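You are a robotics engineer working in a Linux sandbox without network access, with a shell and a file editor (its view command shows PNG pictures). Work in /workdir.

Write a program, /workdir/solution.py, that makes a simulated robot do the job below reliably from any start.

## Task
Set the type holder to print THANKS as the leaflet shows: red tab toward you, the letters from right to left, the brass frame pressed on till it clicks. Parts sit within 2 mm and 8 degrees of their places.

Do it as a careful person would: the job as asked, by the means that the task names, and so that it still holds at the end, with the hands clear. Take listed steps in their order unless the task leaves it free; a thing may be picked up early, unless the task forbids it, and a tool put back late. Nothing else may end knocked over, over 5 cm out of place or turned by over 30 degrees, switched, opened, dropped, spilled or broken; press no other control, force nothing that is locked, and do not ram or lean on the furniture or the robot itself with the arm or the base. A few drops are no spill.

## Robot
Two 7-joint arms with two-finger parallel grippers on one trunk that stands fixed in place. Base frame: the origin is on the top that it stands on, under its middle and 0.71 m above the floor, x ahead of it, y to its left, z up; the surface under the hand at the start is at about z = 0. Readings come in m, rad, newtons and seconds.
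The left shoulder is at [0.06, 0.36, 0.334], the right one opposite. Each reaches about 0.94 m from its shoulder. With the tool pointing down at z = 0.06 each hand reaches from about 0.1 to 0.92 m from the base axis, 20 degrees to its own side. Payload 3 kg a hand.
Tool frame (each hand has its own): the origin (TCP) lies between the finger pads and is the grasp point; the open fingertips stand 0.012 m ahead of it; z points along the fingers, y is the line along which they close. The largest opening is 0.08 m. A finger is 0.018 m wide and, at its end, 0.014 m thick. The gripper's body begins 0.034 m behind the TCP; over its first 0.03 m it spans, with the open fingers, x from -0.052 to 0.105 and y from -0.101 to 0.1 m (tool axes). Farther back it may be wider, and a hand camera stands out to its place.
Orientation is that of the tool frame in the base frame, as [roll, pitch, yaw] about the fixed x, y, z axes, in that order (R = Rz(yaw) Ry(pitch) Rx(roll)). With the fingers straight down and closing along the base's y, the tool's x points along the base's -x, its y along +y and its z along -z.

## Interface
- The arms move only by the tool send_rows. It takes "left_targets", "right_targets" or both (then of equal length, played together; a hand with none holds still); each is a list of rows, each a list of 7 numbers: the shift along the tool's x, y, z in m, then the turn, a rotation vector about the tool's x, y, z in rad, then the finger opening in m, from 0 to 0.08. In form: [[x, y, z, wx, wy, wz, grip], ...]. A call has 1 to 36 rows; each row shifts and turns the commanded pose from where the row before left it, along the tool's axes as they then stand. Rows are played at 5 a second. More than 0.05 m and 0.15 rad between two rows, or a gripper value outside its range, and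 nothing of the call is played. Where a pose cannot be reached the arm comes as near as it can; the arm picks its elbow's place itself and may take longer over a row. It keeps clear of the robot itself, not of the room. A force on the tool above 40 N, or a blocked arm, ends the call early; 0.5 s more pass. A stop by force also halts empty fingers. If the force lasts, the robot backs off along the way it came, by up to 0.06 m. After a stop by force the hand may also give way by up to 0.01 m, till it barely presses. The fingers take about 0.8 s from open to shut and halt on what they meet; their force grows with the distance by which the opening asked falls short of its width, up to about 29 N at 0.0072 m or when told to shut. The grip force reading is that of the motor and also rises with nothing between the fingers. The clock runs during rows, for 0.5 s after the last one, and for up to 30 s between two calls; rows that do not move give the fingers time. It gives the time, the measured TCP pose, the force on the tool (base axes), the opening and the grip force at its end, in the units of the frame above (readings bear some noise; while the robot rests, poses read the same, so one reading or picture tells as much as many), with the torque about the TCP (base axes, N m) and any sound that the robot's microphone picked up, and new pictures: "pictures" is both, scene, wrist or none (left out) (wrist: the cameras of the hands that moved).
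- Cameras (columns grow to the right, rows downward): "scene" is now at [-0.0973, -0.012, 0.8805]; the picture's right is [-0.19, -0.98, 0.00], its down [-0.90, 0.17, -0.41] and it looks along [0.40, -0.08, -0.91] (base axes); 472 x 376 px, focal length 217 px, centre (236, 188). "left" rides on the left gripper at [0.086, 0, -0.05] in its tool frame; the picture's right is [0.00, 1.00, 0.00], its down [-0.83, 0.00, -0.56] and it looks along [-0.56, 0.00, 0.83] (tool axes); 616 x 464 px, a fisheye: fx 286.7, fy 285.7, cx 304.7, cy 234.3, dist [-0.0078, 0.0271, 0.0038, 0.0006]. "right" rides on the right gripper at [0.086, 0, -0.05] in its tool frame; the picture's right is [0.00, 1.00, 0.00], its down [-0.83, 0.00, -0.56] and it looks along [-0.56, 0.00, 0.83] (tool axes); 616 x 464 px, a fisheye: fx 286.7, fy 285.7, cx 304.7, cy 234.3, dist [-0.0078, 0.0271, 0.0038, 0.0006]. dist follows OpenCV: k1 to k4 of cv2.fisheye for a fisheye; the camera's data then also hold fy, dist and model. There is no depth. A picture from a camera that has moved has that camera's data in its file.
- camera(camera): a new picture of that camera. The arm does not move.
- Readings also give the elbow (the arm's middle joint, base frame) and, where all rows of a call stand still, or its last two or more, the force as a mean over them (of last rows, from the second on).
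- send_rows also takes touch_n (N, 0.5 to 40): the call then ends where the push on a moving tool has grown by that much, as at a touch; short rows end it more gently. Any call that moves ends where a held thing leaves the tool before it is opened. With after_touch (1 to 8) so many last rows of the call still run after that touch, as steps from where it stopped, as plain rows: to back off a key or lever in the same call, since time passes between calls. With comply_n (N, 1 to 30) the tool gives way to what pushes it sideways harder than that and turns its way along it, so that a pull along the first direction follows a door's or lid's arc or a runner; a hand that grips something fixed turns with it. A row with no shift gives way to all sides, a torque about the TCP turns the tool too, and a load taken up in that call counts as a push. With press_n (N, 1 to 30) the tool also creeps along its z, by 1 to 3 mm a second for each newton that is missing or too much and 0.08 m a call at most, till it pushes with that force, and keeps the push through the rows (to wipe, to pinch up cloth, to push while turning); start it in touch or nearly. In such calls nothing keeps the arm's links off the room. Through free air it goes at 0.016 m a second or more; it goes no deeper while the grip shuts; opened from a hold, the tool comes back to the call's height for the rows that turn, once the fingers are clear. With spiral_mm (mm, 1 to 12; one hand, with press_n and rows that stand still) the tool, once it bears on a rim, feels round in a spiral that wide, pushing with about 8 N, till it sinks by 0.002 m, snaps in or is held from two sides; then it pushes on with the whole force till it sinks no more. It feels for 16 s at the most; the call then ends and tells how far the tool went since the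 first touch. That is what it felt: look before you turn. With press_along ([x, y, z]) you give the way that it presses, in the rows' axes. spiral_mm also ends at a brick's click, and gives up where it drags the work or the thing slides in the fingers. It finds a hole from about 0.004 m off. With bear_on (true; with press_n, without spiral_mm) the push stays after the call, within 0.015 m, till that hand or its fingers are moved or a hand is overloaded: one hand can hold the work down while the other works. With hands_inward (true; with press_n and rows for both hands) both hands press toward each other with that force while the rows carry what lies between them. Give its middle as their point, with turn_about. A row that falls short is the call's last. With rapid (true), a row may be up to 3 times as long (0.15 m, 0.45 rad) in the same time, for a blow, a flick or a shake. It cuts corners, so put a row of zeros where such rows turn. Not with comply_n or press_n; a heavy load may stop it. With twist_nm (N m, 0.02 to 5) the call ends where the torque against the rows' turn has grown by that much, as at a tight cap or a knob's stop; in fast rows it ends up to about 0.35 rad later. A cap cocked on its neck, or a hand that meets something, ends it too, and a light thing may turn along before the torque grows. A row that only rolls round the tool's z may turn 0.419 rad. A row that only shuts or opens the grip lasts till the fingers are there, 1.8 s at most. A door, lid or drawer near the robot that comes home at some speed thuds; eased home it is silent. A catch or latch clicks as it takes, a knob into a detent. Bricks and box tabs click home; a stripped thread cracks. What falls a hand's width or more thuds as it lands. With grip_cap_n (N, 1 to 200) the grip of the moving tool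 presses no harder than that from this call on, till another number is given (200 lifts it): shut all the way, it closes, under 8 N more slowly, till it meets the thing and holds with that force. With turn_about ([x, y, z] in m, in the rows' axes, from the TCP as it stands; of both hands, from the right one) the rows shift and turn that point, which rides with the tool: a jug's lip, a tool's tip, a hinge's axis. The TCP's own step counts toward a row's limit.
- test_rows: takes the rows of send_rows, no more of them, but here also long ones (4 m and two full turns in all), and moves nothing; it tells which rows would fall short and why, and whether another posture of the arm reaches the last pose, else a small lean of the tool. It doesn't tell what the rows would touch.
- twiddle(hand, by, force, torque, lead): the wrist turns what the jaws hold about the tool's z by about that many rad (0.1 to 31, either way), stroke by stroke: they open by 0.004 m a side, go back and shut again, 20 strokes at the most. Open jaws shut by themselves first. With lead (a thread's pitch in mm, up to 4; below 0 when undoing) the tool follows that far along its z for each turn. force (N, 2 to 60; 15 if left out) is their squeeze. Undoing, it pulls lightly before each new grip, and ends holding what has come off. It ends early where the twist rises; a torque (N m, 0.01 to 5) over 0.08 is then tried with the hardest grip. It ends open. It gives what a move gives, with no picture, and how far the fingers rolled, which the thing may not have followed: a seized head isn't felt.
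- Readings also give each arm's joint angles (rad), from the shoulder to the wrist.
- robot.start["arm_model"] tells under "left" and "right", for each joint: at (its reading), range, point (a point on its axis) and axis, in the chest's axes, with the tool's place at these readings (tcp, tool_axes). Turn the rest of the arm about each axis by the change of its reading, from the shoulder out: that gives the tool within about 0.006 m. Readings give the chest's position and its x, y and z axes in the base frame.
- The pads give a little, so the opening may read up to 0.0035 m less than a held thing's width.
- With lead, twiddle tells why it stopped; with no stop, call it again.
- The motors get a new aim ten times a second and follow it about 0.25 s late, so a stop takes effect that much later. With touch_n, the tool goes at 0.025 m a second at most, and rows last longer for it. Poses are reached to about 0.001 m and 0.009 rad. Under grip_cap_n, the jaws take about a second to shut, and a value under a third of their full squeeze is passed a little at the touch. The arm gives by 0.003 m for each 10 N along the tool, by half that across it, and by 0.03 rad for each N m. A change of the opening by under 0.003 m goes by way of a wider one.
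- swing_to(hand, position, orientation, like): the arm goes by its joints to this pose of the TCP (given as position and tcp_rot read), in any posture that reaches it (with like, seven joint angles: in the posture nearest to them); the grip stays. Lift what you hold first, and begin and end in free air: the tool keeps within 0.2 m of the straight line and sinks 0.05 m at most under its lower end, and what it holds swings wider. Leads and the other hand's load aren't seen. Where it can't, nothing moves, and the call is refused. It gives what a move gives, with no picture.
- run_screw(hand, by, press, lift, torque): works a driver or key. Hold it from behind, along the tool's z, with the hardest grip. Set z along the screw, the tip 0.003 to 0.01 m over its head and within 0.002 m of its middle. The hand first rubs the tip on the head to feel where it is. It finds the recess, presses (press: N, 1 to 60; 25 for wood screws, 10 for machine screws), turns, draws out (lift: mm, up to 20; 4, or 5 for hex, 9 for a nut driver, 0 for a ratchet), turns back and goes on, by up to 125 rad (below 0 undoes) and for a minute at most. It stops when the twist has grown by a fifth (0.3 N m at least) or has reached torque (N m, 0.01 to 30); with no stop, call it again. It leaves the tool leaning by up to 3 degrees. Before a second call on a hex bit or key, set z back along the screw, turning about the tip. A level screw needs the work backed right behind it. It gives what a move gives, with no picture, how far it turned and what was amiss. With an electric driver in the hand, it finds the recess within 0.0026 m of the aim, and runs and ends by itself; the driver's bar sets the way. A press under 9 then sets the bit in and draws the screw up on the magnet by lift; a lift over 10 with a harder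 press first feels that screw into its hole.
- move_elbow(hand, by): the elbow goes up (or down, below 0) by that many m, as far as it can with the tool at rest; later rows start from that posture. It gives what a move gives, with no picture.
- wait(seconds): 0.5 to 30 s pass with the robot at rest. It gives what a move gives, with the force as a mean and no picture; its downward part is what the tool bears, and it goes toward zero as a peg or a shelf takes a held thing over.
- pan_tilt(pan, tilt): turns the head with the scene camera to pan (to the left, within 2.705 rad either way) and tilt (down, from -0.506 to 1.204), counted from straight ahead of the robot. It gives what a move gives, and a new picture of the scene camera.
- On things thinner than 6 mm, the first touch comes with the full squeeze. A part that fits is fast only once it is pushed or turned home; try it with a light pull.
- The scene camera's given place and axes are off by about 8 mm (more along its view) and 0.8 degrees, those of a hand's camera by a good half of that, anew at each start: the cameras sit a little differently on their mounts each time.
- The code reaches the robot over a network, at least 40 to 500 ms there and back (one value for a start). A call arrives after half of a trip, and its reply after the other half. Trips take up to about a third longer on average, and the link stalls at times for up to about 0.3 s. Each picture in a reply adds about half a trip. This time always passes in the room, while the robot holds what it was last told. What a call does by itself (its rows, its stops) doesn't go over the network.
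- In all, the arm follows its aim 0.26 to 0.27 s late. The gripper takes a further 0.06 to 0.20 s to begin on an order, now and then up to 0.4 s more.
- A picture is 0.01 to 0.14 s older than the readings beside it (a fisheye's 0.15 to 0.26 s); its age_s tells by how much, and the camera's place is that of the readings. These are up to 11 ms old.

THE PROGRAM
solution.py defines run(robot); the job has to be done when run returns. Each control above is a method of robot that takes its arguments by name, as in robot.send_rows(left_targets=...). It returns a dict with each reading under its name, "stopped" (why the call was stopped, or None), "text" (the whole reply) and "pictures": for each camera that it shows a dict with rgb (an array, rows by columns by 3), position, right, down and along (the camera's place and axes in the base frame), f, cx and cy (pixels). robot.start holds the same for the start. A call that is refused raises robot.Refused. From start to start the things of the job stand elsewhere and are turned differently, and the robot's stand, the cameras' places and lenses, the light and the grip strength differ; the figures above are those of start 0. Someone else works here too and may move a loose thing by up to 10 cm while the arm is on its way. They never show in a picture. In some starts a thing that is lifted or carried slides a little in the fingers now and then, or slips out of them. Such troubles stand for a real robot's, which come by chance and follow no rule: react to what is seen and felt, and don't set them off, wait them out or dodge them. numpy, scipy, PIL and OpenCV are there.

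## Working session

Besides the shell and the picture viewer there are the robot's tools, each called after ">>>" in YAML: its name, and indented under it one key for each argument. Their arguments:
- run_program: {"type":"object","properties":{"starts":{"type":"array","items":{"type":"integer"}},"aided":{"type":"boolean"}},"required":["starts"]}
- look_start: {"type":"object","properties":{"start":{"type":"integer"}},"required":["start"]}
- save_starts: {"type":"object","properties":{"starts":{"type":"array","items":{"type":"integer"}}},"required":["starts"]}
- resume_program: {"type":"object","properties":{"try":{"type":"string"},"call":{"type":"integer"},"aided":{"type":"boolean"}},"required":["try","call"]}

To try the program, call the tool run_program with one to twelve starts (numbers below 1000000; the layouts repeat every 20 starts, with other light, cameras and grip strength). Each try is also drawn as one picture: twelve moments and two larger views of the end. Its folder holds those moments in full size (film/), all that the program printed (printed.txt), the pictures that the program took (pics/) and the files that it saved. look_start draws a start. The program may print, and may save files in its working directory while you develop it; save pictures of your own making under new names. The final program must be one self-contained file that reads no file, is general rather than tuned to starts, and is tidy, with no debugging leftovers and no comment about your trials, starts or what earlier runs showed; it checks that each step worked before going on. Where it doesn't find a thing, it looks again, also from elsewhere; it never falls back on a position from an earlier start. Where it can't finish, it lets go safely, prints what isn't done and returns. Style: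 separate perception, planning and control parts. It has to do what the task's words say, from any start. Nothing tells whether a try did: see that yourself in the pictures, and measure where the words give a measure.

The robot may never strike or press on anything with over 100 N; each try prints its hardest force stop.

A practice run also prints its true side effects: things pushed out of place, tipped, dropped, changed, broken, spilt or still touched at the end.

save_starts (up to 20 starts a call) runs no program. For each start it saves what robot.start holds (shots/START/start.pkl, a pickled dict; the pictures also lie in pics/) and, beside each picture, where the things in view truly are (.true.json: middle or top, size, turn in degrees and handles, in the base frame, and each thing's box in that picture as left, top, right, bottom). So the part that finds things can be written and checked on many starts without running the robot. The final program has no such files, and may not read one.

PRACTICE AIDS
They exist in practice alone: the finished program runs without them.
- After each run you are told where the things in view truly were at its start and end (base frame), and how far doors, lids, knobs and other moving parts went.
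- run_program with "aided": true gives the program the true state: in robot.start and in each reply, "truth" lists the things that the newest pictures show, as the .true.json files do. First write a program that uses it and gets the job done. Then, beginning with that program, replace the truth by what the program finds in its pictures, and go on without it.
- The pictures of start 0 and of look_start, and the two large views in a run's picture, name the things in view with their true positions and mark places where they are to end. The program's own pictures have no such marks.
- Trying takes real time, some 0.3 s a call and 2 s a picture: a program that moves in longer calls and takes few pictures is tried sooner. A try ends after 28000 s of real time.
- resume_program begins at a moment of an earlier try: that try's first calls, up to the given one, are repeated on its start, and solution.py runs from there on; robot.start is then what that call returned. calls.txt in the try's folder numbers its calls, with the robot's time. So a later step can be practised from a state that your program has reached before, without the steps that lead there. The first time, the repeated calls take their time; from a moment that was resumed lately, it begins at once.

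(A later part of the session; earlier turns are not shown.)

```bash
cd /workdir && cat src/k_control.py src/l_handling.py src/m_survey.py
```

```text
# =============================================================================
# Control: one arm
# =============================================================================
FULL_OPENING = 0.08
MOST_ROWS = 36
TRAVEL_HEIGHT = 0.38
OUT_OF_REACH = "out of reach"
# Joint angles at the parking pose from which the elbow stays up on the way to the board.
HOME_POSTURE = np.array([0, -44, -33, 138, -21, 81, -20]) * DEG


class Arm:
    """Moves a hand through poses given in the base frame, and takes its pictures."""

    def __init__(self, robot, side):
        self.robot, self.side = robot, side
        self.reach = Reach(robot.start, side)
        self.read(robot.start)
        self.aim = self.asked = self.tool
        self.opening, self.lens = FULL_OPENING, None

    def read(self, reply):
        self.reply = reply
        self.tool = pose(reply[f"{self.side}_position"],
                         Rotation.from_euler("xyz", reply[f"{self.side}_tcp_rot"]).as_matrix())
        self.gap = reply[f"{self.side}_finger_gap"]
        self.joints = np.array(reply[f"{self.side}_joint angles"])

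    def rows(self, poses, step, angle):
        """Rows through the poses, with a still row at each corner."""
        rows, last = [], self.aim
        for target in poses:
            rows += [[0.0] * 6] * bool(rows)
            for stage in self.reach.stages(last, target, step, angle):
                rows.append(offset(last, stage).tolist())
                last = stage
        return [row + [float(self.opening)] for row in rows]

    def send(self, rows, **options):
        """Play the rows; why the hand did not get to their end, or None."""
        self.read(self.robot.send_rows(**{f"{self.side}_targets": rows}, **options))
        self.asked = functools.reduce(np.matmul, [nudge(row[:6]) for row in rows], self.aim)
        missed = (np.abs(offset(self.asked, self.tool)) > spread(3, 3, 1.5, 1.5)).any()
        stopped = self.reply["stopped"] or (OUT_OF_REACH if missed and OUT_OF_REACH in self.reply["text"] else None)
        self.aim = self.tool if stopped or "press_n" in options else self.asked
        return stopped

    def still(self, count):
        return [[0.0] * 6 + [float(self.opening)]] * count

    def move(self, *poses, step=0.04):
        """Go through the poses; Trouble if the hand is stopped on the way."""
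        rows = self.rows(poses, step, 0.13)
        for first in range(0, len(rows), MOST_ROWS):
            stopped = self.send(rows[first:first + MOST_ROWS])
            if stopped == OUT_OF_REACH:
                self.read(self.robot.move_elbow(hand=self.side, by=0.4))
                self.aim = self.tool
                stopped = self.send(self.rows([self.asked], step, 0.13)[:MOST_ROWS])
            if stopped:
                raise Trouble(f"the {self.side} hand did not get there ({stopped.split(';')[0]})")

    def can_follow(self, poses):
        rows = self.rows(poses, 0.2, 0.8)
        rows = [row for row in rows if any(row[:6])] or rows
        try:
            reply = self.robot.test_rows(**{f"{self.side}_targets": rows})
        except self.robot.Refused:
            return False
        return "fall short" not in reply["text"]

    def look(self, *poses):
        """Go through the poses, come to rest and take a picture."""
        if poses:
            self.move(*poses)
        self.send(self.still(2), pictures="wrist")
        if distance(self.aim, self.tool) > 2.5 * MM:
            self.aim = self.tool
        picture = self.reply["pictures"][self.side]
        self.lens = self.lens or Lens(picture, self.tool)
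        return View(self.lens, picture["rgb"], self.tool, self.gap)

    def grip(self, opening):
        self.opening = min(opening, FULL_OPENING)
        self.send(self.still(2))

    def settle(self, target, tolerance, tries=3):
        """Correct the aim till the hand's reading is at the target."""
        for _ in range(tries):
            miss = offset(self.tool, target)
            if np.linalg.norm(miss[:3]) < tolerance and np.linalg.norm(miss[3:]) < 0.5 * DEG:
                break
            self.move(self.aim @ nudge(miss))

    def feel_toward(self, target, force, step):
        """Go slowly to the target; whether something was touched before."""
        step = max(step, distance(self.aim, target) / (MOST_ROWS - 1))
        return bool(self.send(self.rows([target], step, 0.05), touch_n=force))

    def press(self, force, **options):
        """Push straight down with this force; whether a click was heard."""
        self.send(self.still(4), press_n=force, press_along=(-self.aim[2, :3]).tolist(), **options)
        return any(sound in str(self.reply.get("heard")) for sound in ("snap", "click"))

    def park(self):
        """Raise the hand clear of everything and take it out of the way, in its usual posture."""
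        parking = self.reach.parking()
        if distance(self.tool, parking) > 0.02:
            self.rise()
            self.opening = FULL_OPENING
            self.send(self.rows([parking], 0.045, 0.145)[:MOST_ROWS])
        if distance(self.tool, parking) > 0.02 or np.abs(self.joints - HOME_POSTURE).max() > 15 * DEG:
            angles = Rotation.from_matrix(parking[:3, :3]).as_euler("xyz")
            self.read(self.robot.swing_to(hand=self.side, position=parking[:3, 3].tolist(),
                                          orientation=angles.tolist(), like=HOME_POSTURE.tolist()))
            self.aim = self.tool

    def rise(self):
        """Go straight up to the travel height; where the joints do not allow it, ease the wrist too."""
        top = raised(self.aim, TRAVEL_HEIGHT - self.aim[2, 3])
        for target in (top, tool_pose(top[:3, 3], self.reach.easy_yaw(top))):
            if self.tool[2, 3] < TRAVEL_HEIGHT - 0.03:
                self.send(self.rows([target], 0.04, 0.13)[:MOST_ROWS])

    def unwind(self):
        """Start afresh from the parking pose once the shoulder has wound itself up."""
        if abs(self.joints[2]) > 40 * DEG:
            self.park()


# =============================================================================
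# Control: picking up and putting down
# =============================================================================
HOVER = 45 * MM
SQUEEZE = 9 * MM
TOUCH_FORCE = 5


class Mover:
    """Carries out one plan, looking before and after each part of it."""

    def __init__(self, scene, terrain, plan):
        self.scene, self.terrain, self.plan = scene, terrain, plan
        self.arm, self.thing, self.grips = plan.arm, plan.thing, plan.grips
        self.held = self.taken_at = self.trying = None

    def route(self, end):
        return self.terrain.route(self.arm.reach, self.arm.aim, end, self.grips.opening, self.held)

    def tool_for(self, thing_pose):
        return thing_pose @ inverse(self.held.pose)

    def can_reach(self, *tools):
        """Whether the arm can go down to these poses, one after the other."""
        poses = [self.arm.aim]
        for tool in tools:
            poses += self.terrain.route(self.arm.reach, poses[-1], backed_off(tool, HOVER), self.grips.opening)
            poses += [tool, raised(tool, HOVER)]
        return self.arm.can_follow(poses[1:])

    @property
    def is_holding(self):
        return self.held is not None and self.arm.gap > self.grips.width - 3.5 * MM

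    def check_grip(self):
        if not self.is_holding or self.arm.gap > self.grips.opening - 4 * MM:
            raise Trouble(f"the {self.thing.shape.name} is not held as it should be")

    def pick_up(self):
        """Take the thing; False if a closer look at it calls for a new plan."""
        arm, thing, hold = self.arm, self.thing, self.plan.hold
        arm.opening, self.trying = self.grips.opening, thing.pose @ hold
        view, others = arm.look(*self.route(backed_off(self.trying, HOVER))), self.scene.near(thing)
        self.trying = None
        seen = find_again(thing, view, others)
        read = reread(seen, view, others)
        if read.letter != thing.letter or seat_error(read, thing.pose, read.letter in HALF_TURN_LETTERS) > 4 * MM:
            self.scene.replace(thing, read)
            return False
        target = self.trying = seen.pose @ hold
        arm.move(backed_off(target, 28 * MM))
        arm.settle(backed_off(target, 28 * MM), 1.2 * MM)
        if arm.feel_toward(arm.aim @ inverse(arm.tool) @ target, TOUCH_FORCE, 5 * MM):
            raise Trouble(f"the fingers met something beside the {thing.shape.name}")
        arm.settle(target, MM, 2)
        arm.grip(self.grips.width - SQUEEZE)
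        self.taken_at = arm.tool
        self.held = seen.at(inverse(hold @ nudge(offset(target, arm.tool) * (1, 0, 1, 0, 1, 0))))
        self.check_grip()
        arm.move(raised(arm.aim, HOVER), step=0.015)
        self.check_grip()
        self.trying = None
        return True

    def let_go(self):
        """Open the fingers and draw back."""
        self.arm.grip(self.grips.opening)
        self.held = None
        self.arm.move(backed_off(self.arm.aim, HOVER), step=0.02)

    def set_down(self):
        """Put the thing on the board and see where it comes to rest."""
        tool = self.tool_for(self.plan.goal)
        self.arm.move(*self.route(raised(tool, HOVER)))
        self.check_grip()
        self.arm.move(raised(tool, 8 * MM), step=0.02)
        self.arm.feel_toward(raised(tool, -5 * MM), 2.5, MM)
        self.let_go()
        view, expected = self.arm.look(), self.thing.at(self.plan.rest)
        others = self.scene.near(expected, self.thing)
        seen = find_again(expected, view, others, 12 * MM, range(-18, 19, 6))
        self.scene.replace(self.thing, reread(seen, view, others))

    def put_back(self):
        """After trouble: leave what is still held where it came from, else below the hand."""
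        arm = self.arm
        if self.is_holding and distance(arm.tool, self.taken_at) > 5 * MM:
            with contextlib.suppress(Trouble):
                arm.move(raised(arm.aim, 30 * MM))
                arm.move(*self.route(raised(self.taken_at, HOVER)))
                arm.move(raised(self.taken_at, 8 * MM), step=0.02)
        if self.is_holding:
            arm.feel_toward(raised(arm.aim, self.taken_at[2, 3] - arm.aim[2, 3] - 15 * MM), 2.5, MM)
        if self.held:
            self.let_go()

    def aim_at_seat(self, seat, outlook):
        """From the outlook, see the holder and the held thing together; the tool's pose for the seat."""
        scene = self.scene
        view = self.arm.look(*self.route(outlook @ self.tool_for(scene.holder.pose @ seat)))
        self.check_grip()
        self.held = find_held(self.held, view)
        others = [self.held.at(view.tool @ self.held.pose), *scene.seated, *scene.near(scene.holder, self.thing)]
        scene.holder = find_again(scene.holder, view, others, yaws=(-3, 0, 3))
        return self.tool_for(scene.holder.pose @ seat)

    def press_in(self, tool, free_height, force):
        """Line up just above the seat and press down; whether a click was heard."""
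        arm, above = self.arm, raised(tool, free_height)
        arm.move(raised(tool, arm.aim[2, 3] - tool[2, 3]), above, step=0.02)
        arm.settle(above, 0.4 * MM, 4)
        return arm.press(force, spiral_mm=3)

    def insert_block(self):
        arm, scene, index = self.arm, self.scene, WORD.index(self.thing.letter)
        seat = inverse(scene.holder.pose) @ self.plan.goal
        for _ in range(3):
            tool = self.aim_at_seat(seat, shift(z=36 * MM))
            self.press_in(tool, POCKET_DEPTH + 3 * MM, 10)
            if arm.tool[2, 3] - tool[2, 3] < 3 * MM:
                break
            arm.move(raised(arm.aim, 25 * MM), step=0.01)
        else:
            raise Trouble(f"the {WORD[index]} does not go into its pocket")
        self.let_go()
        view = arm.look()
        others = scene.near(scene.holder, self.thing) + scene.seated
        placed_block = self.thing.at(scene.holder.pose @ seat)
        scene.holder = find_again(scene.holder, view, [placed_block, *others], yaws=(-3, 0, 3))
        block = pocket_block(scene.holder, index, [view], others)
        if not (block and is_seated(block, scene.holder, index)):
            raise Trouble(f"the {WORD[index]} does not sit in its pocket")
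        scene.blocks.remove(self.thing)
        scene.filled.add(index)

    def press_frame_on(self):
        arm, scene = self.arm, self.scene
        seat = inverse(scene.holder.pose) @ self.plan.goal
        sides = [shift(*side * scene.holder.pose[:2, 1], 42 * MM) for side in (-75 * MM, 75 * MM)]
        outlook = min(sides, key=lambda side: arm.reach.strain(side @ self.tool_for(self.plan.goal)))
        for _ in range(3):
            tool = self.aim_at_seat(seat, outlook)
            clicked = self.press_in(tool, 18 * MM, 14)
            if not clicked and arm.tool[2, 3] - tool[2, 3] < 8 * MM:
                clicked = arm.press(25)
            if clicked or arm.tool[2, 3] - tool[2, 3] < MM:
                break
            arm.move(raised(tool, 42 * MM), step=0.01)
        else:
            raise Trouble("the frame does not click on")
        self.let_go()
        view = arm.look()
        seen = find_again(self.thing.at(scene.holder.pose @ seat), view, scene.seated)
        scene.frame = seen if clicked else fit(seen, [view], LOOSE, scene.seated)
        if not frame_is_on(scene.frame, scene.holder):
            raise Trouble("the frame does not sit on the holder")

    def carry_out(self):
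        if not self.pick_up():
            return
        if not self.plan.is_final:
            self.set_down()
        elif self.thing.shape is BLOCK:
            self.insert_block()
        else:
            self.press_frame_on()


# =============================================================================
# The job: looking round
# =============================================================================
# Camera places for a survey: ahead of and outward from the board's middle, height, and pitch.
SURVEY_PLACES = [(-0.04, 0.19, 0.31, 22), (0.11, 0.19, 0.31, 20), (0.15, 0.055, 0.32, 18),
                 (0.04, 0.07, 0.31, 28), (-0.07, 0.05, 0.28, 18)]


class Surveyor:
    """Takes the pictures from which the whole scene is read."""

    def __init__(self, arms):
        self.arms = arms
        self.board = None

    def find_board(self):
        """Look from high up, from one place after another, till the board is seen."""
        for arm, (ahead, aside) in itertools.product(self.arms, [(0.36, 0.05), (0.36, 0.3), (0.55, 0.15)]):
            view = arm.look(tool_pose((ahead, aside * arm.reach.outward, 0.42), pitch=25 * DEG))
            grid = Grid(view.eye, 0.5, 5 * MM)
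            found = match_colours(BOARD, mean_cues([view], grid, BOARD_HEIGHT), grid, BOARD_HEIGHT)
            arm.park()
            if found:
                return Thing(BOARD, found[0])
        raise Trouble("the board is not to be seen")

    def overview(self, arm, jitter):
        middle, views = self.board.position * (1, 1, 0), []
        for ahead, aside, height, pitch in SURVEY_PLACES:
            eye = middle + (ahead, aside * arm.reach.outward, height) + jitter
            tool = camera_at(arm.lens.mount, eye, 0, pitch * DEG)
            if not views:
                arm.move(placed(tool, [*tool[:2, 3], TRAVEL_HEIGHT]))
            views.append(arm.look(tool))
        return views

    def calibrate(self, arm, views):
        """Add views of the holder from other sides and correct the camera's mount by them."""
        grid, height = Grid(self.board.position, 0.3, 3 * MM), USUAL_HEIGHT[HOLDER]
        found = match_colours(HOLDER, mean_cues(views, grid, height - 2 * MM), grid, height)
        if not found:
            raise Trouble("the holder is not to be seen")
        holder = Thing(HOLDER, found[0])
        for yaws in ((20, 40), (80, 100), (140, 160)):
            poses = [aimed_at(arm.lens.mount, holder.position, -arm.reach.outward * yaw * DEG, pitch * DEG, 0.22)
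                     for yaw in yaws for pitch in (15, 25, 35, 45)]
            tool = min(poses, key=arm.reach.strain)
            if arm.can_follow([tool]):
                views.append(arm.look(tool))
        if not calibrate(arm.lens, holder, views):
            raise Trouble(f"the {arm.side} camera's views of the holder do not agree")

    def survey(self, jitter=(0, 0, 0)):
        for arm in self.arms:
            arm.park()
            arm.lens = arm.lens or arm.look().lens
        self.board = self.board or self.find_board()
        views = []
        for arm in self.arms:
            own = self.overview(arm, jitter)
            if not arm.lens.calibrated:
                self.calibrate(arm, own)
            arm.park()
            views += own
        self.board = find_large(BOARD, views, Grid(self.board.position, 0.3, 4 * MM))
        if self.board is None:
            raise Trouble("the board is not to be seen")
        near, far = 0.09, self.board.position[0] + 0.38
        grid = Grid(((near + far) / 2, self.board.position[1]), ((far - near) / 2, 0.37), 1.5 * MM)
        return read_scene(views, grid, self.board)
```

```bash
cd /workdir && cat src/e_search.py src/h_scene.py src/hh_tracking.py src/i_reach.py
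```

```text
# =============================================================================
# Perception: searching for things
# =============================================================================
# Level regions (x, y in mm) of each large thing: the cue that they should show, its weight,
# the outer box and the inner box that is left out.
COLOUR_PATTERNS = {
    "holder": [(DARK, 1.0, (156, 44), (140, 24)), (DARK, -0.6, (190, 78), (170, 58)),
               (RED, 0.7, (28, (-35, -25)), None)],
    "frame": [(BRASS, 1.0, (164, 52), (140, 23)), (BRASS, -0.5, (130, 14), None),
              (BRASS, -1.0, (196, 84), (176, 64))],
    "board": [(WOOD, 1.0, (256, 286), (200, 230)), (WOOD, -1.0, (300, 330), (266, 296))],
}


def match_colours(shape, cues, grid, height, count=1):
    """The level poses at which the cues look most like the shape."""
    reach = np.linalg.norm(shape.corners[:, :2], axis=1).max() + 30 * MM
    cells = Grid((0, 0), reach, grid.cell).cells()

    def inside(points, sizes):
        solid = box(*sizes, 1)
        return ((points >= solid[0]) & (points <= solid[1])).all(-1)

    best, best_yaw = np.full(grid.shape, -np.inf), np.zeros(grid.shape)
    for yaw in np.arange(0, 360 if shape is HOLDER else 180, 4) * DEG:
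        points, kernels = transform(turn(z=-yaw), cells), {}
        for cue, weight, outer, inner in COLOUR_PATTERNS[shape.name]:
            region = inside(points, outer) & ~(inside(points, inner) if inner else np.False_)
            kernels[cue] = kernels.get(cue, 0) + weight * region / region.sum()
        score = sum(cv2.filter2D(cues[..., cue], -1, kernel, borderType=cv2.BORDER_CONSTANT)
                    for cue, kernel in kernels.items())
        best_yaw, best = np.where(score > best, yaw, best_yaw), np.maximum(score, best)
    peaks = np.argwhere((best == ndimage.maximum_filter(best, int(0.08 / grid.cell))) & (best > 0.3))
    peaks = sorted(map(tuple, peaks), key=lambda peak: -best[peak])[:count]
    return [pose(grid.place(peak, height)) @ turn(z=best_yaw[peak]) for peak in peaks]


def edge_field(image):
    """Each cell's edge as a complex number: strength up to 1, and twice its direction."""
    image = cv2.GaussianBlur(image, (0, 0), 0.7)
    change = (cv2.Sobel(image, -1, 1, 0) * 1j + cv2.Sobel(image, -1, 0, 1)) / 8
    squared = (change ** 2).sum(2) / (np.linalg.norm(image, axis=2) + 40) ** 2
    return -squared / (np.abs(squared) + EDGE_CONTRAST ** 2)


class Patch:
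    """What a view shows round a point, laid on the level plane through that point."""

    def __init__(self, view, centre, radius, span, cell):
        self.eye, self.centre = view.eye, centre
        self.lean = (centre - self.eye)[:2] / (self.eye[2] - centre[2])
        self.steps = int(np.ceil(span / cell))
        self.grid = Grid(centre, radius * (1 + np.abs(self.lean)) + span + 4 * cell, cell)
        pixels = view.pixels_of(self.grid, centre[2])
        shown, cues = sample(view.shown, pixels), sample(view.cues, pixels)
        edges = edge_field(sample(view.rgb, pixels, cv2.INTER_CUBIC))
        layers = np.stack([edges, cues[..., WOOD] + cues[..., BRASS] - 1, cues[..., RED]]) * shown
        self.windows = sliding_window_view(layers.astype(np.complex64),
                                           (2 * self.steps + 1,) * 2, axis=(1, 2))

    def lay(self, points):
        rays = points - self.eye
        return (self.eye + rays * (self.centre[2] - self.eye[2]) / rays[:, 2:])[:, :2]

    def gather(self, layer, points, weights):
        index = np.clip(self.grid.index(self.lay(points)) - self.steps,
                        0, np.array(self.windows.shape[1:3]) - 1)
        return np.tensordot(weights.astype(np.complex64), self.windows[layer, index[:, 0], index[:, 1]], 1).real

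    def scores(self, thing):
        """How well the thing meets the patch, for each level shift."""
        edges = thing.shape.edges
        points = transform(thing.pose, edges.points)
        seen = ~thing.hides(points, self.eye)
        points, along = points[seen], edges.along[seen] @ thing.pose[:3, :3].T
        run = (self.lay(points + MM * along) - self.lay(points)) @ (1, 1j)
        score = self.gather(0, points, np.conj(run ** 2) / (np.abs(run) + 1e-9)) / np.abs(run).sum()
        if thing.shape is BLOCK:
            for layer, weight, spots in ((1, 0.6, WOOD_SPOTS), (2, 0.5, LETTER_SPOTS)):
                points = transform(thing.pose, spots)
                points = points[~thing.hides(points, self.eye)]
                score += self.gather(layer, points, np.full(len(points), weight / len(spots)))
        return score


def sweep(shape, turns, centre, views, span, lifts=(0,), cell=1.25 * MM):
    """The best place near centre for each of the turns: (score, thing), best first."""
    radius = np.linalg.norm(shape.corners, axis=1).max()
    slack = np.abs(lifts).max()
    patches = [Patch(view, centre, radius, span + slack, cell) for view in views]
    steps = int(span / cell)
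    starts = [[np.clip(np.round(lift * patch.lean / cell).astype(int) + patch.steps - steps,
                       0, 2 * (patch.steps - steps)) for patch in patches] for lift in lifts]
    results = []
    for turned in turns:
        thing = Thing(shape, placed(turned, centre))
        maps = [patch.scores(thing) for patch in patches]
        total = np.array([sum(scores[i:i + 2 * steps + 1, j:j + 2 * steps + 1]
                              for scores, (i, j) in zip(maps, row)) for row in starts])
        total[np.add(lifts, thing.bottom) < -3 * MM] = -np.inf
        level, i, j = np.unravel_index(total.argmax(), total.shape)
        step = shift((i - steps) * cell, (j - steps) * cell, lifts[level])
        results.append((total[level, i, j] / len(views), thing.at(step @ thing.pose)))
    return sorted(results, key=lambda result: -result[0])


def snap(thing, views, span=12 * MM, yaws=(0,), lifts=(0,)):
    """The thing at the place nearby where its edges are met best."""
    turns = [turn(z=yaw * DEG) @ thing.pose for yaw in yaws]
    return thing.at(sweep(thing.shape, turns, thing.position, views, span, lifts)[0][1].pose)


def showing(thing, views, share=0.6):
    points = transform(thing.pose, thing.shape.edges.points)
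    return [view for view in views if view.sees(points).mean() > share]


def calibrate(lens, holder, views):
    """Correct the camera's mount from views of the holder; whether they all agree afterwards."""
    usable = showing(holder, views, 0.4)
    holder = snap(holder, usable, yaws=range(-4, 5, 2))
    guesses = [snap(holder, [view], 36 * MM, (-1.5, 0, 1.5)) for view in usable]
    anchor, prior = holder.pose, LOOSE
    for stage, reach in enumerate((3, 4, 3, 2, 2, 2, 2)):
        matches = [Matches(guess, view, reach) for guess, view in zip(guesses, usable)]
        holder = holder.at(solve(holder.pose, matches, reach / 4 if stage else 10, anchor, prior, lens))
        guesses = [holder] * len(usable)
        on_board = raised(holder.pose, USUAL_HEIGHT[HOLDER] - holder.position[2])
        if stage == 3 and distance(on_board, holder.pose) < 3 * MM and tilt_of(holder.pose) < DEG:
            anchor, prior = on_board, spread(10, 0.05, 20, 20)
    scores = [agreement(holder, [view]) for view in usable]
    lens.calibrated = len(usable) >= 5 and min(scores) > 0.6 * max(scores) and max(scores) > 0.5
    if not lens.calibrated:
        lens.mount = lens.given_mount
    for view in views:
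        view.update()
    return lens.calibrated


def find_large(shape, views, grid):
    """The holder, the frame or the board, found anywhere on the grid; most likely it lies as usual."""
    height, found = USUAL_HEIGHT[shape], []
    lies = [(1.0, RESTING, (0,))] + [(0.9, LOOSE, np.arange(-15, 16, 3) * MM)] * (shape is not BOARD)
    for guess in match_colours(shape, mean_cues(views, grid, height), grid, height, 2):
        thing = Thing(shape, guess)
        usable = showing(thing, views, 0.3)
        for likelihood, prior, lifts in lies if usable else ():
            near = snap(thing, usable, 8 * MM, range(-4, 5, 2), lifts)
            fitted = fit(near, usable, prior, reaches=(5, 5, 4, 3, 2, 2))
            floats = fitted.bottom > BOARD_HEIGHT + 3 * MM and shape is HOLDER
            found.append((likelihood * agreement(fitted, usable) * (not floats), fitted))
    score, thing = max(found, key=lambda pair: pair[0], default=(0, None))
    return thing if score > 0.38 else None


# =============================================================================
# Perception: the whole scene
# =============================================================================
LEAFLET_WIDTH, LEAFLET_HEIGHT = 0.43, 0.28
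LEAST_CLUTTER = 10 * MM


class Trouble(Exception):
    """A step did not go as planned; the scene has to be looked at afresh."""


@dataclass
class Scene:
    """What stands where. A thing that a hand holds is listed where it was taken from."""

    grid: Grid
    clutter: np.ndarray
    board: Thing
    holder: Thing
    frame: Thing
    blocks: list = field(default_factory=list)
    filled: set = field(default_factory=set)

    @property
    def seated(self):
        return [Thing(BLOCK, self.holder.pose @ pocket(index), WORD[index]) for index in self.filled]

    def things(self, *without):
        loose = [thing for thing in (self.board, self.holder, self.frame, *self.blocks) if thing not in without]
        return loose + (self.seated if self.holder in loose else [])

    def near(self, thing, *without):
        """The other things that may hide a part of it."""
        return [other for other in self.things(thing, self.board, *without)
                if other.gap_to(thing.position[None])[0] < 0.12]

    def replace(self, old, new):
        self.blocks = [new if block is old else block for block in self.blocks]
        self.holder, self.frame = (new if thing is old else thing for thing in (self.holder, self.frame))


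def seat_error(thing, seat, half_turn):
    """The largest distance of a corner from where it is when the thing is seated."""
    turns = (0, np.pi) if half_turn else (0,)
    here = transform(thing.pose, thing.shape.corners)
    return min(np.linalg.norm(transform(seat @ turn(z=angle), thing.shape.corners) - here, axis=1).max()
               for angle in turns)


def is_seated(block, holder, index):
    return (block.letter == WORD[index] and
            seat_error(block, holder.pose @ pocket(index), block.letter in HALF_TURN_LETTERS) < 3.5 * MM)


def frame_is_on(frame, holder):
    seat = holder.pose @ FRAME_SEAT
    heights = transform(inverse(seat) @ frame.pose, FRAME.corners)[:, 2] - FRAME.corners[:, 2]
    return seat_error(frame, seat, True) < 5 * MM and heights.max() < 2 * MM


def levelled(thing):
    """The thing without a tilt that is only noise."""
    if tilt_of(thing.pose) > 2 * DEG:
        return thing
    return thing.at(pose(thing.position) @ turn(z=yaw_of(thing.pose)))


def stood_level(block, views, others):
    """A block that is seen nearly upright, set level on the table or the board if that fits."""
    floor = BOARD_HEIGHT * (block.position[2] > POCKET_DEPTH + BOARD_HEIGHT / 2)
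    level = block.at(pose([*block.position[:2], floor + POCKET_DEPTH]) @ turn(z=yaw_of(block.pose)))
    if tilt_of(block.pose) > 10 * DEG or distance(level.pose, block.pose) > 3 * MM:
        return block
    views = nearest_views(block.position, views, 6)
    level = fit(level, views, RESTING, others, (3, 2, 2))
    return level if agreement(level, views, others) > 0.8 * agreement(block, views, others) else block


def leaflet_heights(points, grid, board):
    """The heights of the leaning leaflet, from the plane that most high points lie on."""
    heights = np.zeros(grid.shape, np.float32)
    points = points[(points[:, 2] > 20 * MM) & (board.gap_to(points * (1, 1, 0)) > 30 * MM)]
    best = np.zeros(0, bool)
    for picks in np.random.default_rng(0).integers(len(points) or 1, size=(300 * (len(points) > 0), 3)):
        normal = unit(np.cross(*(points[picks[1:]] - points[picks[0]])))
        if 0.1 < abs(normal[2]) < 0.8:
            best = max(best, np.abs((points - points[picks[0]]) @ normal) < 2.5 * MM, key=np.sum)
    if best.sum() < 600:
        return heights
    middle = points[best].mean(0)
    normal = np.linalg.svd(points[best] - middle, full_matrices=False)[2][2]
    along = unit(np.cross(normal, UP))
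    along *= np.sign((middle - board.position) @ along)
    near_end = np.percentile((points[best] - middle) @ along, 0.5) - 25 * MM
    cells = grid.cells() - middle
    beside = (cells @ along > near_end) & (cells @ along < near_end + LEAFLET_WIDTH + 0.03)
    return np.clip(10 * MM - cells @ normal / normal[2], 0, LEAFLET_HEIGHT).astype(np.float32) * beside


def unexplained(points, things):
    """Whether each point lies apart from all of the things."""
    apart = np.ones(len(points), bool)
    for thing in things:
        apart &= thing.gap_to(points) > 4.5 * MM
    return apart


def clutter_heights(points, grid):
    """A height map from stray edge points; what stands high is taken to widen downward."""
    company = cKDTree(points).query_ball_point(points, 5 * MM, return_length=True)
    points = points[company >= np.where(points[:, 2] > 20 * MM, 22, 8)]
    heights = grid.highest(np.c_[points[:, :2], np.maximum(points[:, 2] + MM, LEAST_CLUTTER)])
    cone = np.where(heights > 40 * MM, heights, 0)
    for _ in range(int(0.05 / grid.cell)):
        cone = np.maximum(cone, grid.grown(cone, grid.cell) - 2.2 * grid.cell)
    return np.maximum(heights, cone)


def is_plausible(block, others):
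    """It neither floats nor sinks into something else."""
    skin = block.skin
    solid = [other for other in others if other.shape is not HOLDER or tilt_of(block.pose) > 20 * DEG]
    sunk = any(np.mean(other.gap_to(skin) == 0) > 0.25 for other in solid)
    borne = block.bottom < 15 * MM or any(other.gap_to(skin).min() < 3 * MM for other in others)
    return borne and not sunk and block.bottom > -4 * MM


def pocket_block(holder, index, views, others):
    """The block that stands in a pocket, if one does."""
    guess = Thing(BLOCK, holder.pose @ pocket(index))
    views = nearest_views(transform(guess.pose, LETTER_LEVEL * UP), views, 4)
    readings = [read_letter(guess.at(guess.pose @ shift(x * MM, y * MM)), views, others)
                for x, y in itertools.product((0, -1.2, 1.2), repeat=2)]
    block, _ = max(readings, key=lambda reading: reading[1] or 0)
    if block.letter is None:
        return None
    return fit(block, views, spread(2, 3, 3, 3), others, (3, 2, 2))


def read_scene(views, grid, board):
    """Everything on the table, from views all over it."""
    coarse = Grid(grid.cells().mean((0, 1)), np.array(grid.shape) * grid.cell / 2, 3 * MM)
    frame, holder = (find_large(shape, views, coarse) for shape in (FRAME, HOLDER))
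    if frame and frame.bottom > 16 * MM and not (holder and distance(holder.pose, frame.pose) > 0.03):
        holder = holder_under(frame, views)
    if not (frame and holder):
        raise Trouble("the holder or the frame is not to be seen")
    scene = Scene(grid, None, board, levelled(holder), frame)
    for index in range(len(WORD)):
        block = pocket_block(scene.holder, index, views, scene.things(board))
        if block and is_seated(block, scene.holder, index):
            scene.filled.add(index)

    points, cues = edge_points(views, grid, np.r_[-6:54:2, 54:130:3] * MM)
    leaflet = leaflet_heights(points, grid, board)
    stray = (grid.read(grid.grown(leaflet, 6 * MM), points) == 0) & unexplained(points, scene.things())
    taken = np.maximum(leaflet, grid.highest(np.vstack([thing.skin for thing in scene.things()])))
    for seed in block_seeds(points[stray], cues[stray], views, grid, taken)[:16]:
        if board.gap_to(seed[None])[0] < 0.2 and all(block.gap_to(seed[None])[0] > 6 * MM
                                                     for block in scene.blocks):
            score, block = find_block(seed, views, scene.things(board))
            if score > 0.42 and is_plausible(block, scene.things()):
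                scene.blocks.append(stood_level(block, views, scene.things(board)))
    # The like edges of neighbouring pockets match each other and show as points in the air.
    over_holder = holder.gap_to(points * (1, 1, 0) + holder.position[2] * UP) < MM
    points = points[stray & ~over_holder & unexplained(points, scene.blocks) & (points[:, 2] > -3 * MM)]
    scene.clutter = np.maximum(leaflet, clutter_heights(points, grid))
    return scene


def holder_under(frame, views):
    """The holder that the frame lies on, told by its red tab."""
    guesses = [Thing(HOLDER, levelled(frame).pose @ inverse(FRAME_SEAT) @ turn(z=angle)) for angle in (0, np.pi)]
    tab = surface_points(box(20, (-32, -29), (-16, -16)), 2 * MM)

    def redness(holder):
        return sum(sample(view.cues, view.project(transform(holder.pose, tab)))[:, RED].mean() for view in views)

    holder = max(guesses, key=redness)
    holder.pose[2, 3] = HOLDER_HEIGHT + BOARD_HEIGHT * (frame.bottom > 20 * MM)
    return holder


# =============================================================================
# Perception: following a known thing in a single close view
# =============================================================================
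NEARLY_RESTING = spread(4, 0.25, 2, 6)
LEAST_SCORE = {BLOCK: 0.35, HOLDER: 0.55, FRAME: 0.45}


def score_of(thing, view, others):
    return (block_score if thing.shape is BLOCK else agreement)(thing, [view], others)


def find_again(thing, view, others, span=5 * MM, yaws=(0,)):
    """The thing as the view shows it near where it should be; Trouble if it is not there."""
    prior = RESTING if tilt_of(thing.pose) < DEG else NEARLY_RESTING
    guesses = [thing, snap(thing, [view], span, yaws)]
    found = [fit(guess, [view], prior, others, (5, 4, 3, 2, 2)) for guess in guesses]
    scores = [score_of(each, view, others) for each in found]
    if max(scores) < LEAST_SCORE[thing.shape]:
        raise Trouble(f"the {thing.shape.name} is not where it was")
    return found[int(scores[1] > scores[0] + 0.05)]


def reread(thing, view, others):
    """A block with its letter as a close view shows it, if that leaves no doubt."""
    if thing.shape is not BLOCK:
        return thing
    block, sureness = read_letter(thing, [view], others)
    return block if block.letter and (sureness or 0) > 0.86 else thing


def find_held(held, view):
    """How a thing lies between the fingers, in the tool's frame; it may have slid down or turned."""
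    level_axes = turn(z=yaw_of(view.tool @ FINGERS_DOWN))[:3, :3]
    play = np.r_[np.array([0.5, 0.4, 2.5]) * MM, np.array([0.3, 5, 0.3]) * DEG]
    prior = block_diag(level_axes.T, level_axes.T) / play[:, None]
    found = []
    for drop, angle in itertools.product((0, 3, 6), (0, -8, 8)):
        guess = held.at(raised(view.tool @ turn(y=angle * DEG) @ held.pose, -drop * MM))
        guess = fit(guess, [view], prior, reaches=(6, 4, 3, 2))
        found.append((agreement(guess, [view]) - 0.004 * drop - 0.002 * abs(angle), guess))
    score, best = max(found, key=lambda pair: pair[0])
    if score < 0.3:
        raise Trouble(f"the {held.shape.name} is not seen between the fingers")
    return best.at(inverse(view.tool) @ best.pose)


# =============================================================================
# Planning: where an arm can go
# =============================================================================
class Reach:
    """A rough model of an arm's reach, for ranking poses and for turning the right way round."""

    WRIST_BACK, WRIST_ASIDE = 0.207, 0.088

    def __init__(self, start, side):
        chest = pose(start["chest position"], np.transpose(start["chest axes"]))
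        shoulders = {name: transform(chest, start["arm_model"][name]["point"][1]) for name in ("left", "right")}
        self.shoulder = shoulders.pop(side)
        self.other_shoulder, = shoulders.values()
        self.outward = 1 if side == "left" else -1

    def easy_yaw(self, tool):
        """The hand's yaw at this place with the last joint in the middle of its range."""
        way = tool[..., :3, 3] - self.shoulder
        return np.arctan2(way[..., 1], way[..., 0]) - self.outward * 45 * DEG

    def yaw(self, tool):
        easy = self.easy_yaw(tool)
        return easy + wrap(yaw_of(tool @ FINGERS_DOWN) - easy)

    def strain(self, tool):
        """0 for an easy pose, 1 at the end of the arm's reach."""
        along = tool[..., :3, 2]
        back = tool[..., :3, 3] - self.WRIST_BACK * along
        inward = (self.shoulder - back) * (1, 1, 0)
        aside = unit(inward - along * (inward * along).sum(-1, keepdims=True))
        span = np.linalg.norm(back + self.WRIST_ASIDE * aside - self.shoulder, axis=-1)
        twist = np.abs(self.yaw(tool) - self.easy_yaw(tool)) / DEG
        apart = np.linalg.norm((back - self.other_shoulder)[..., :2], axis=-1)
        return np.max([0 * span, (0.3 - span) / 0.08, (span - 0.62) / 0.08, (twist - 105) / 35,
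                       (0.32 - apart) / 0.13, (0.2 - back[..., 0]) / 0.15], 0)

    def cost(self, tool):
        strain = self.strain(tool)
        return np.where(strain < 1.15, 1.5 * strain ** 2, np.inf)

    def stages(self, start, end, step, angle):
        """Poses on the way to the end, the last one included; the way bends round the shoulder."""
        ways = np.array([start[:3, 3], end[:3, 3]]) - self.shoulder
        radii, bearings = np.hypot(*ways.T[:2]), np.arctan2(ways[:, 1], ways[:, 0])
        length = np.linalg.norm([np.ptp(radii), np.ptp(bearings) * radii.max(), np.ptp(ways[:, 2])])
        yaws = np.array([self.yaw(start), self.yaw(end)])
        tilts = np.array([offset(turn(z=yaw), tool @ FINGERS_DOWN)[3:] for yaw, tool in zip(yaws, (start, end))])
        turning = np.hypot(yaws[1] - yaws[0], np.linalg.norm(tilts[1] - tilts[0]))
        count = int(np.ceil(max(length / step, turning / angle, 1)))
        shares = [np.array([1 - share, share]) for share in np.arange(1, count + 1) / count]
        places = [pose(self.shoulder) @ turn(z=share @ bearings) @ shift(share @ radii, 0, share @ ways[:, 2])
                  for share in shares]
        return [pose(place[:3, 3]) @ turn(z=share @ yaws) @ turn(*share @ tilts) @ FINGERS_DOWN
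                for place, share in zip(places, shares)]

    def parking(self):
        return tool_pose((self.shoulder[0] + 0.28, self.shoulder[1] + self.outward * 0.24, 0.42))


def camera_at(lens_mount, eye, yaw, pitch):
    """The tool pose that puts the camera at the eye."""
    tool = tool_pose((0, 0, 0), yaw, pitch)
    return placed(tool, eye - transform(tool, lens_mount[:3, 3]))


def aimed_at(lens_mount, target, yaw, pitch, away):
    """The tool pose from which the camera looks straight at the target."""
    along = (tool_pose((0, 0, 0), yaw, pitch) @ lens_mount)[:3, 2]
    return camera_at(lens_mount, target - away * along, yaw, pitch)
```

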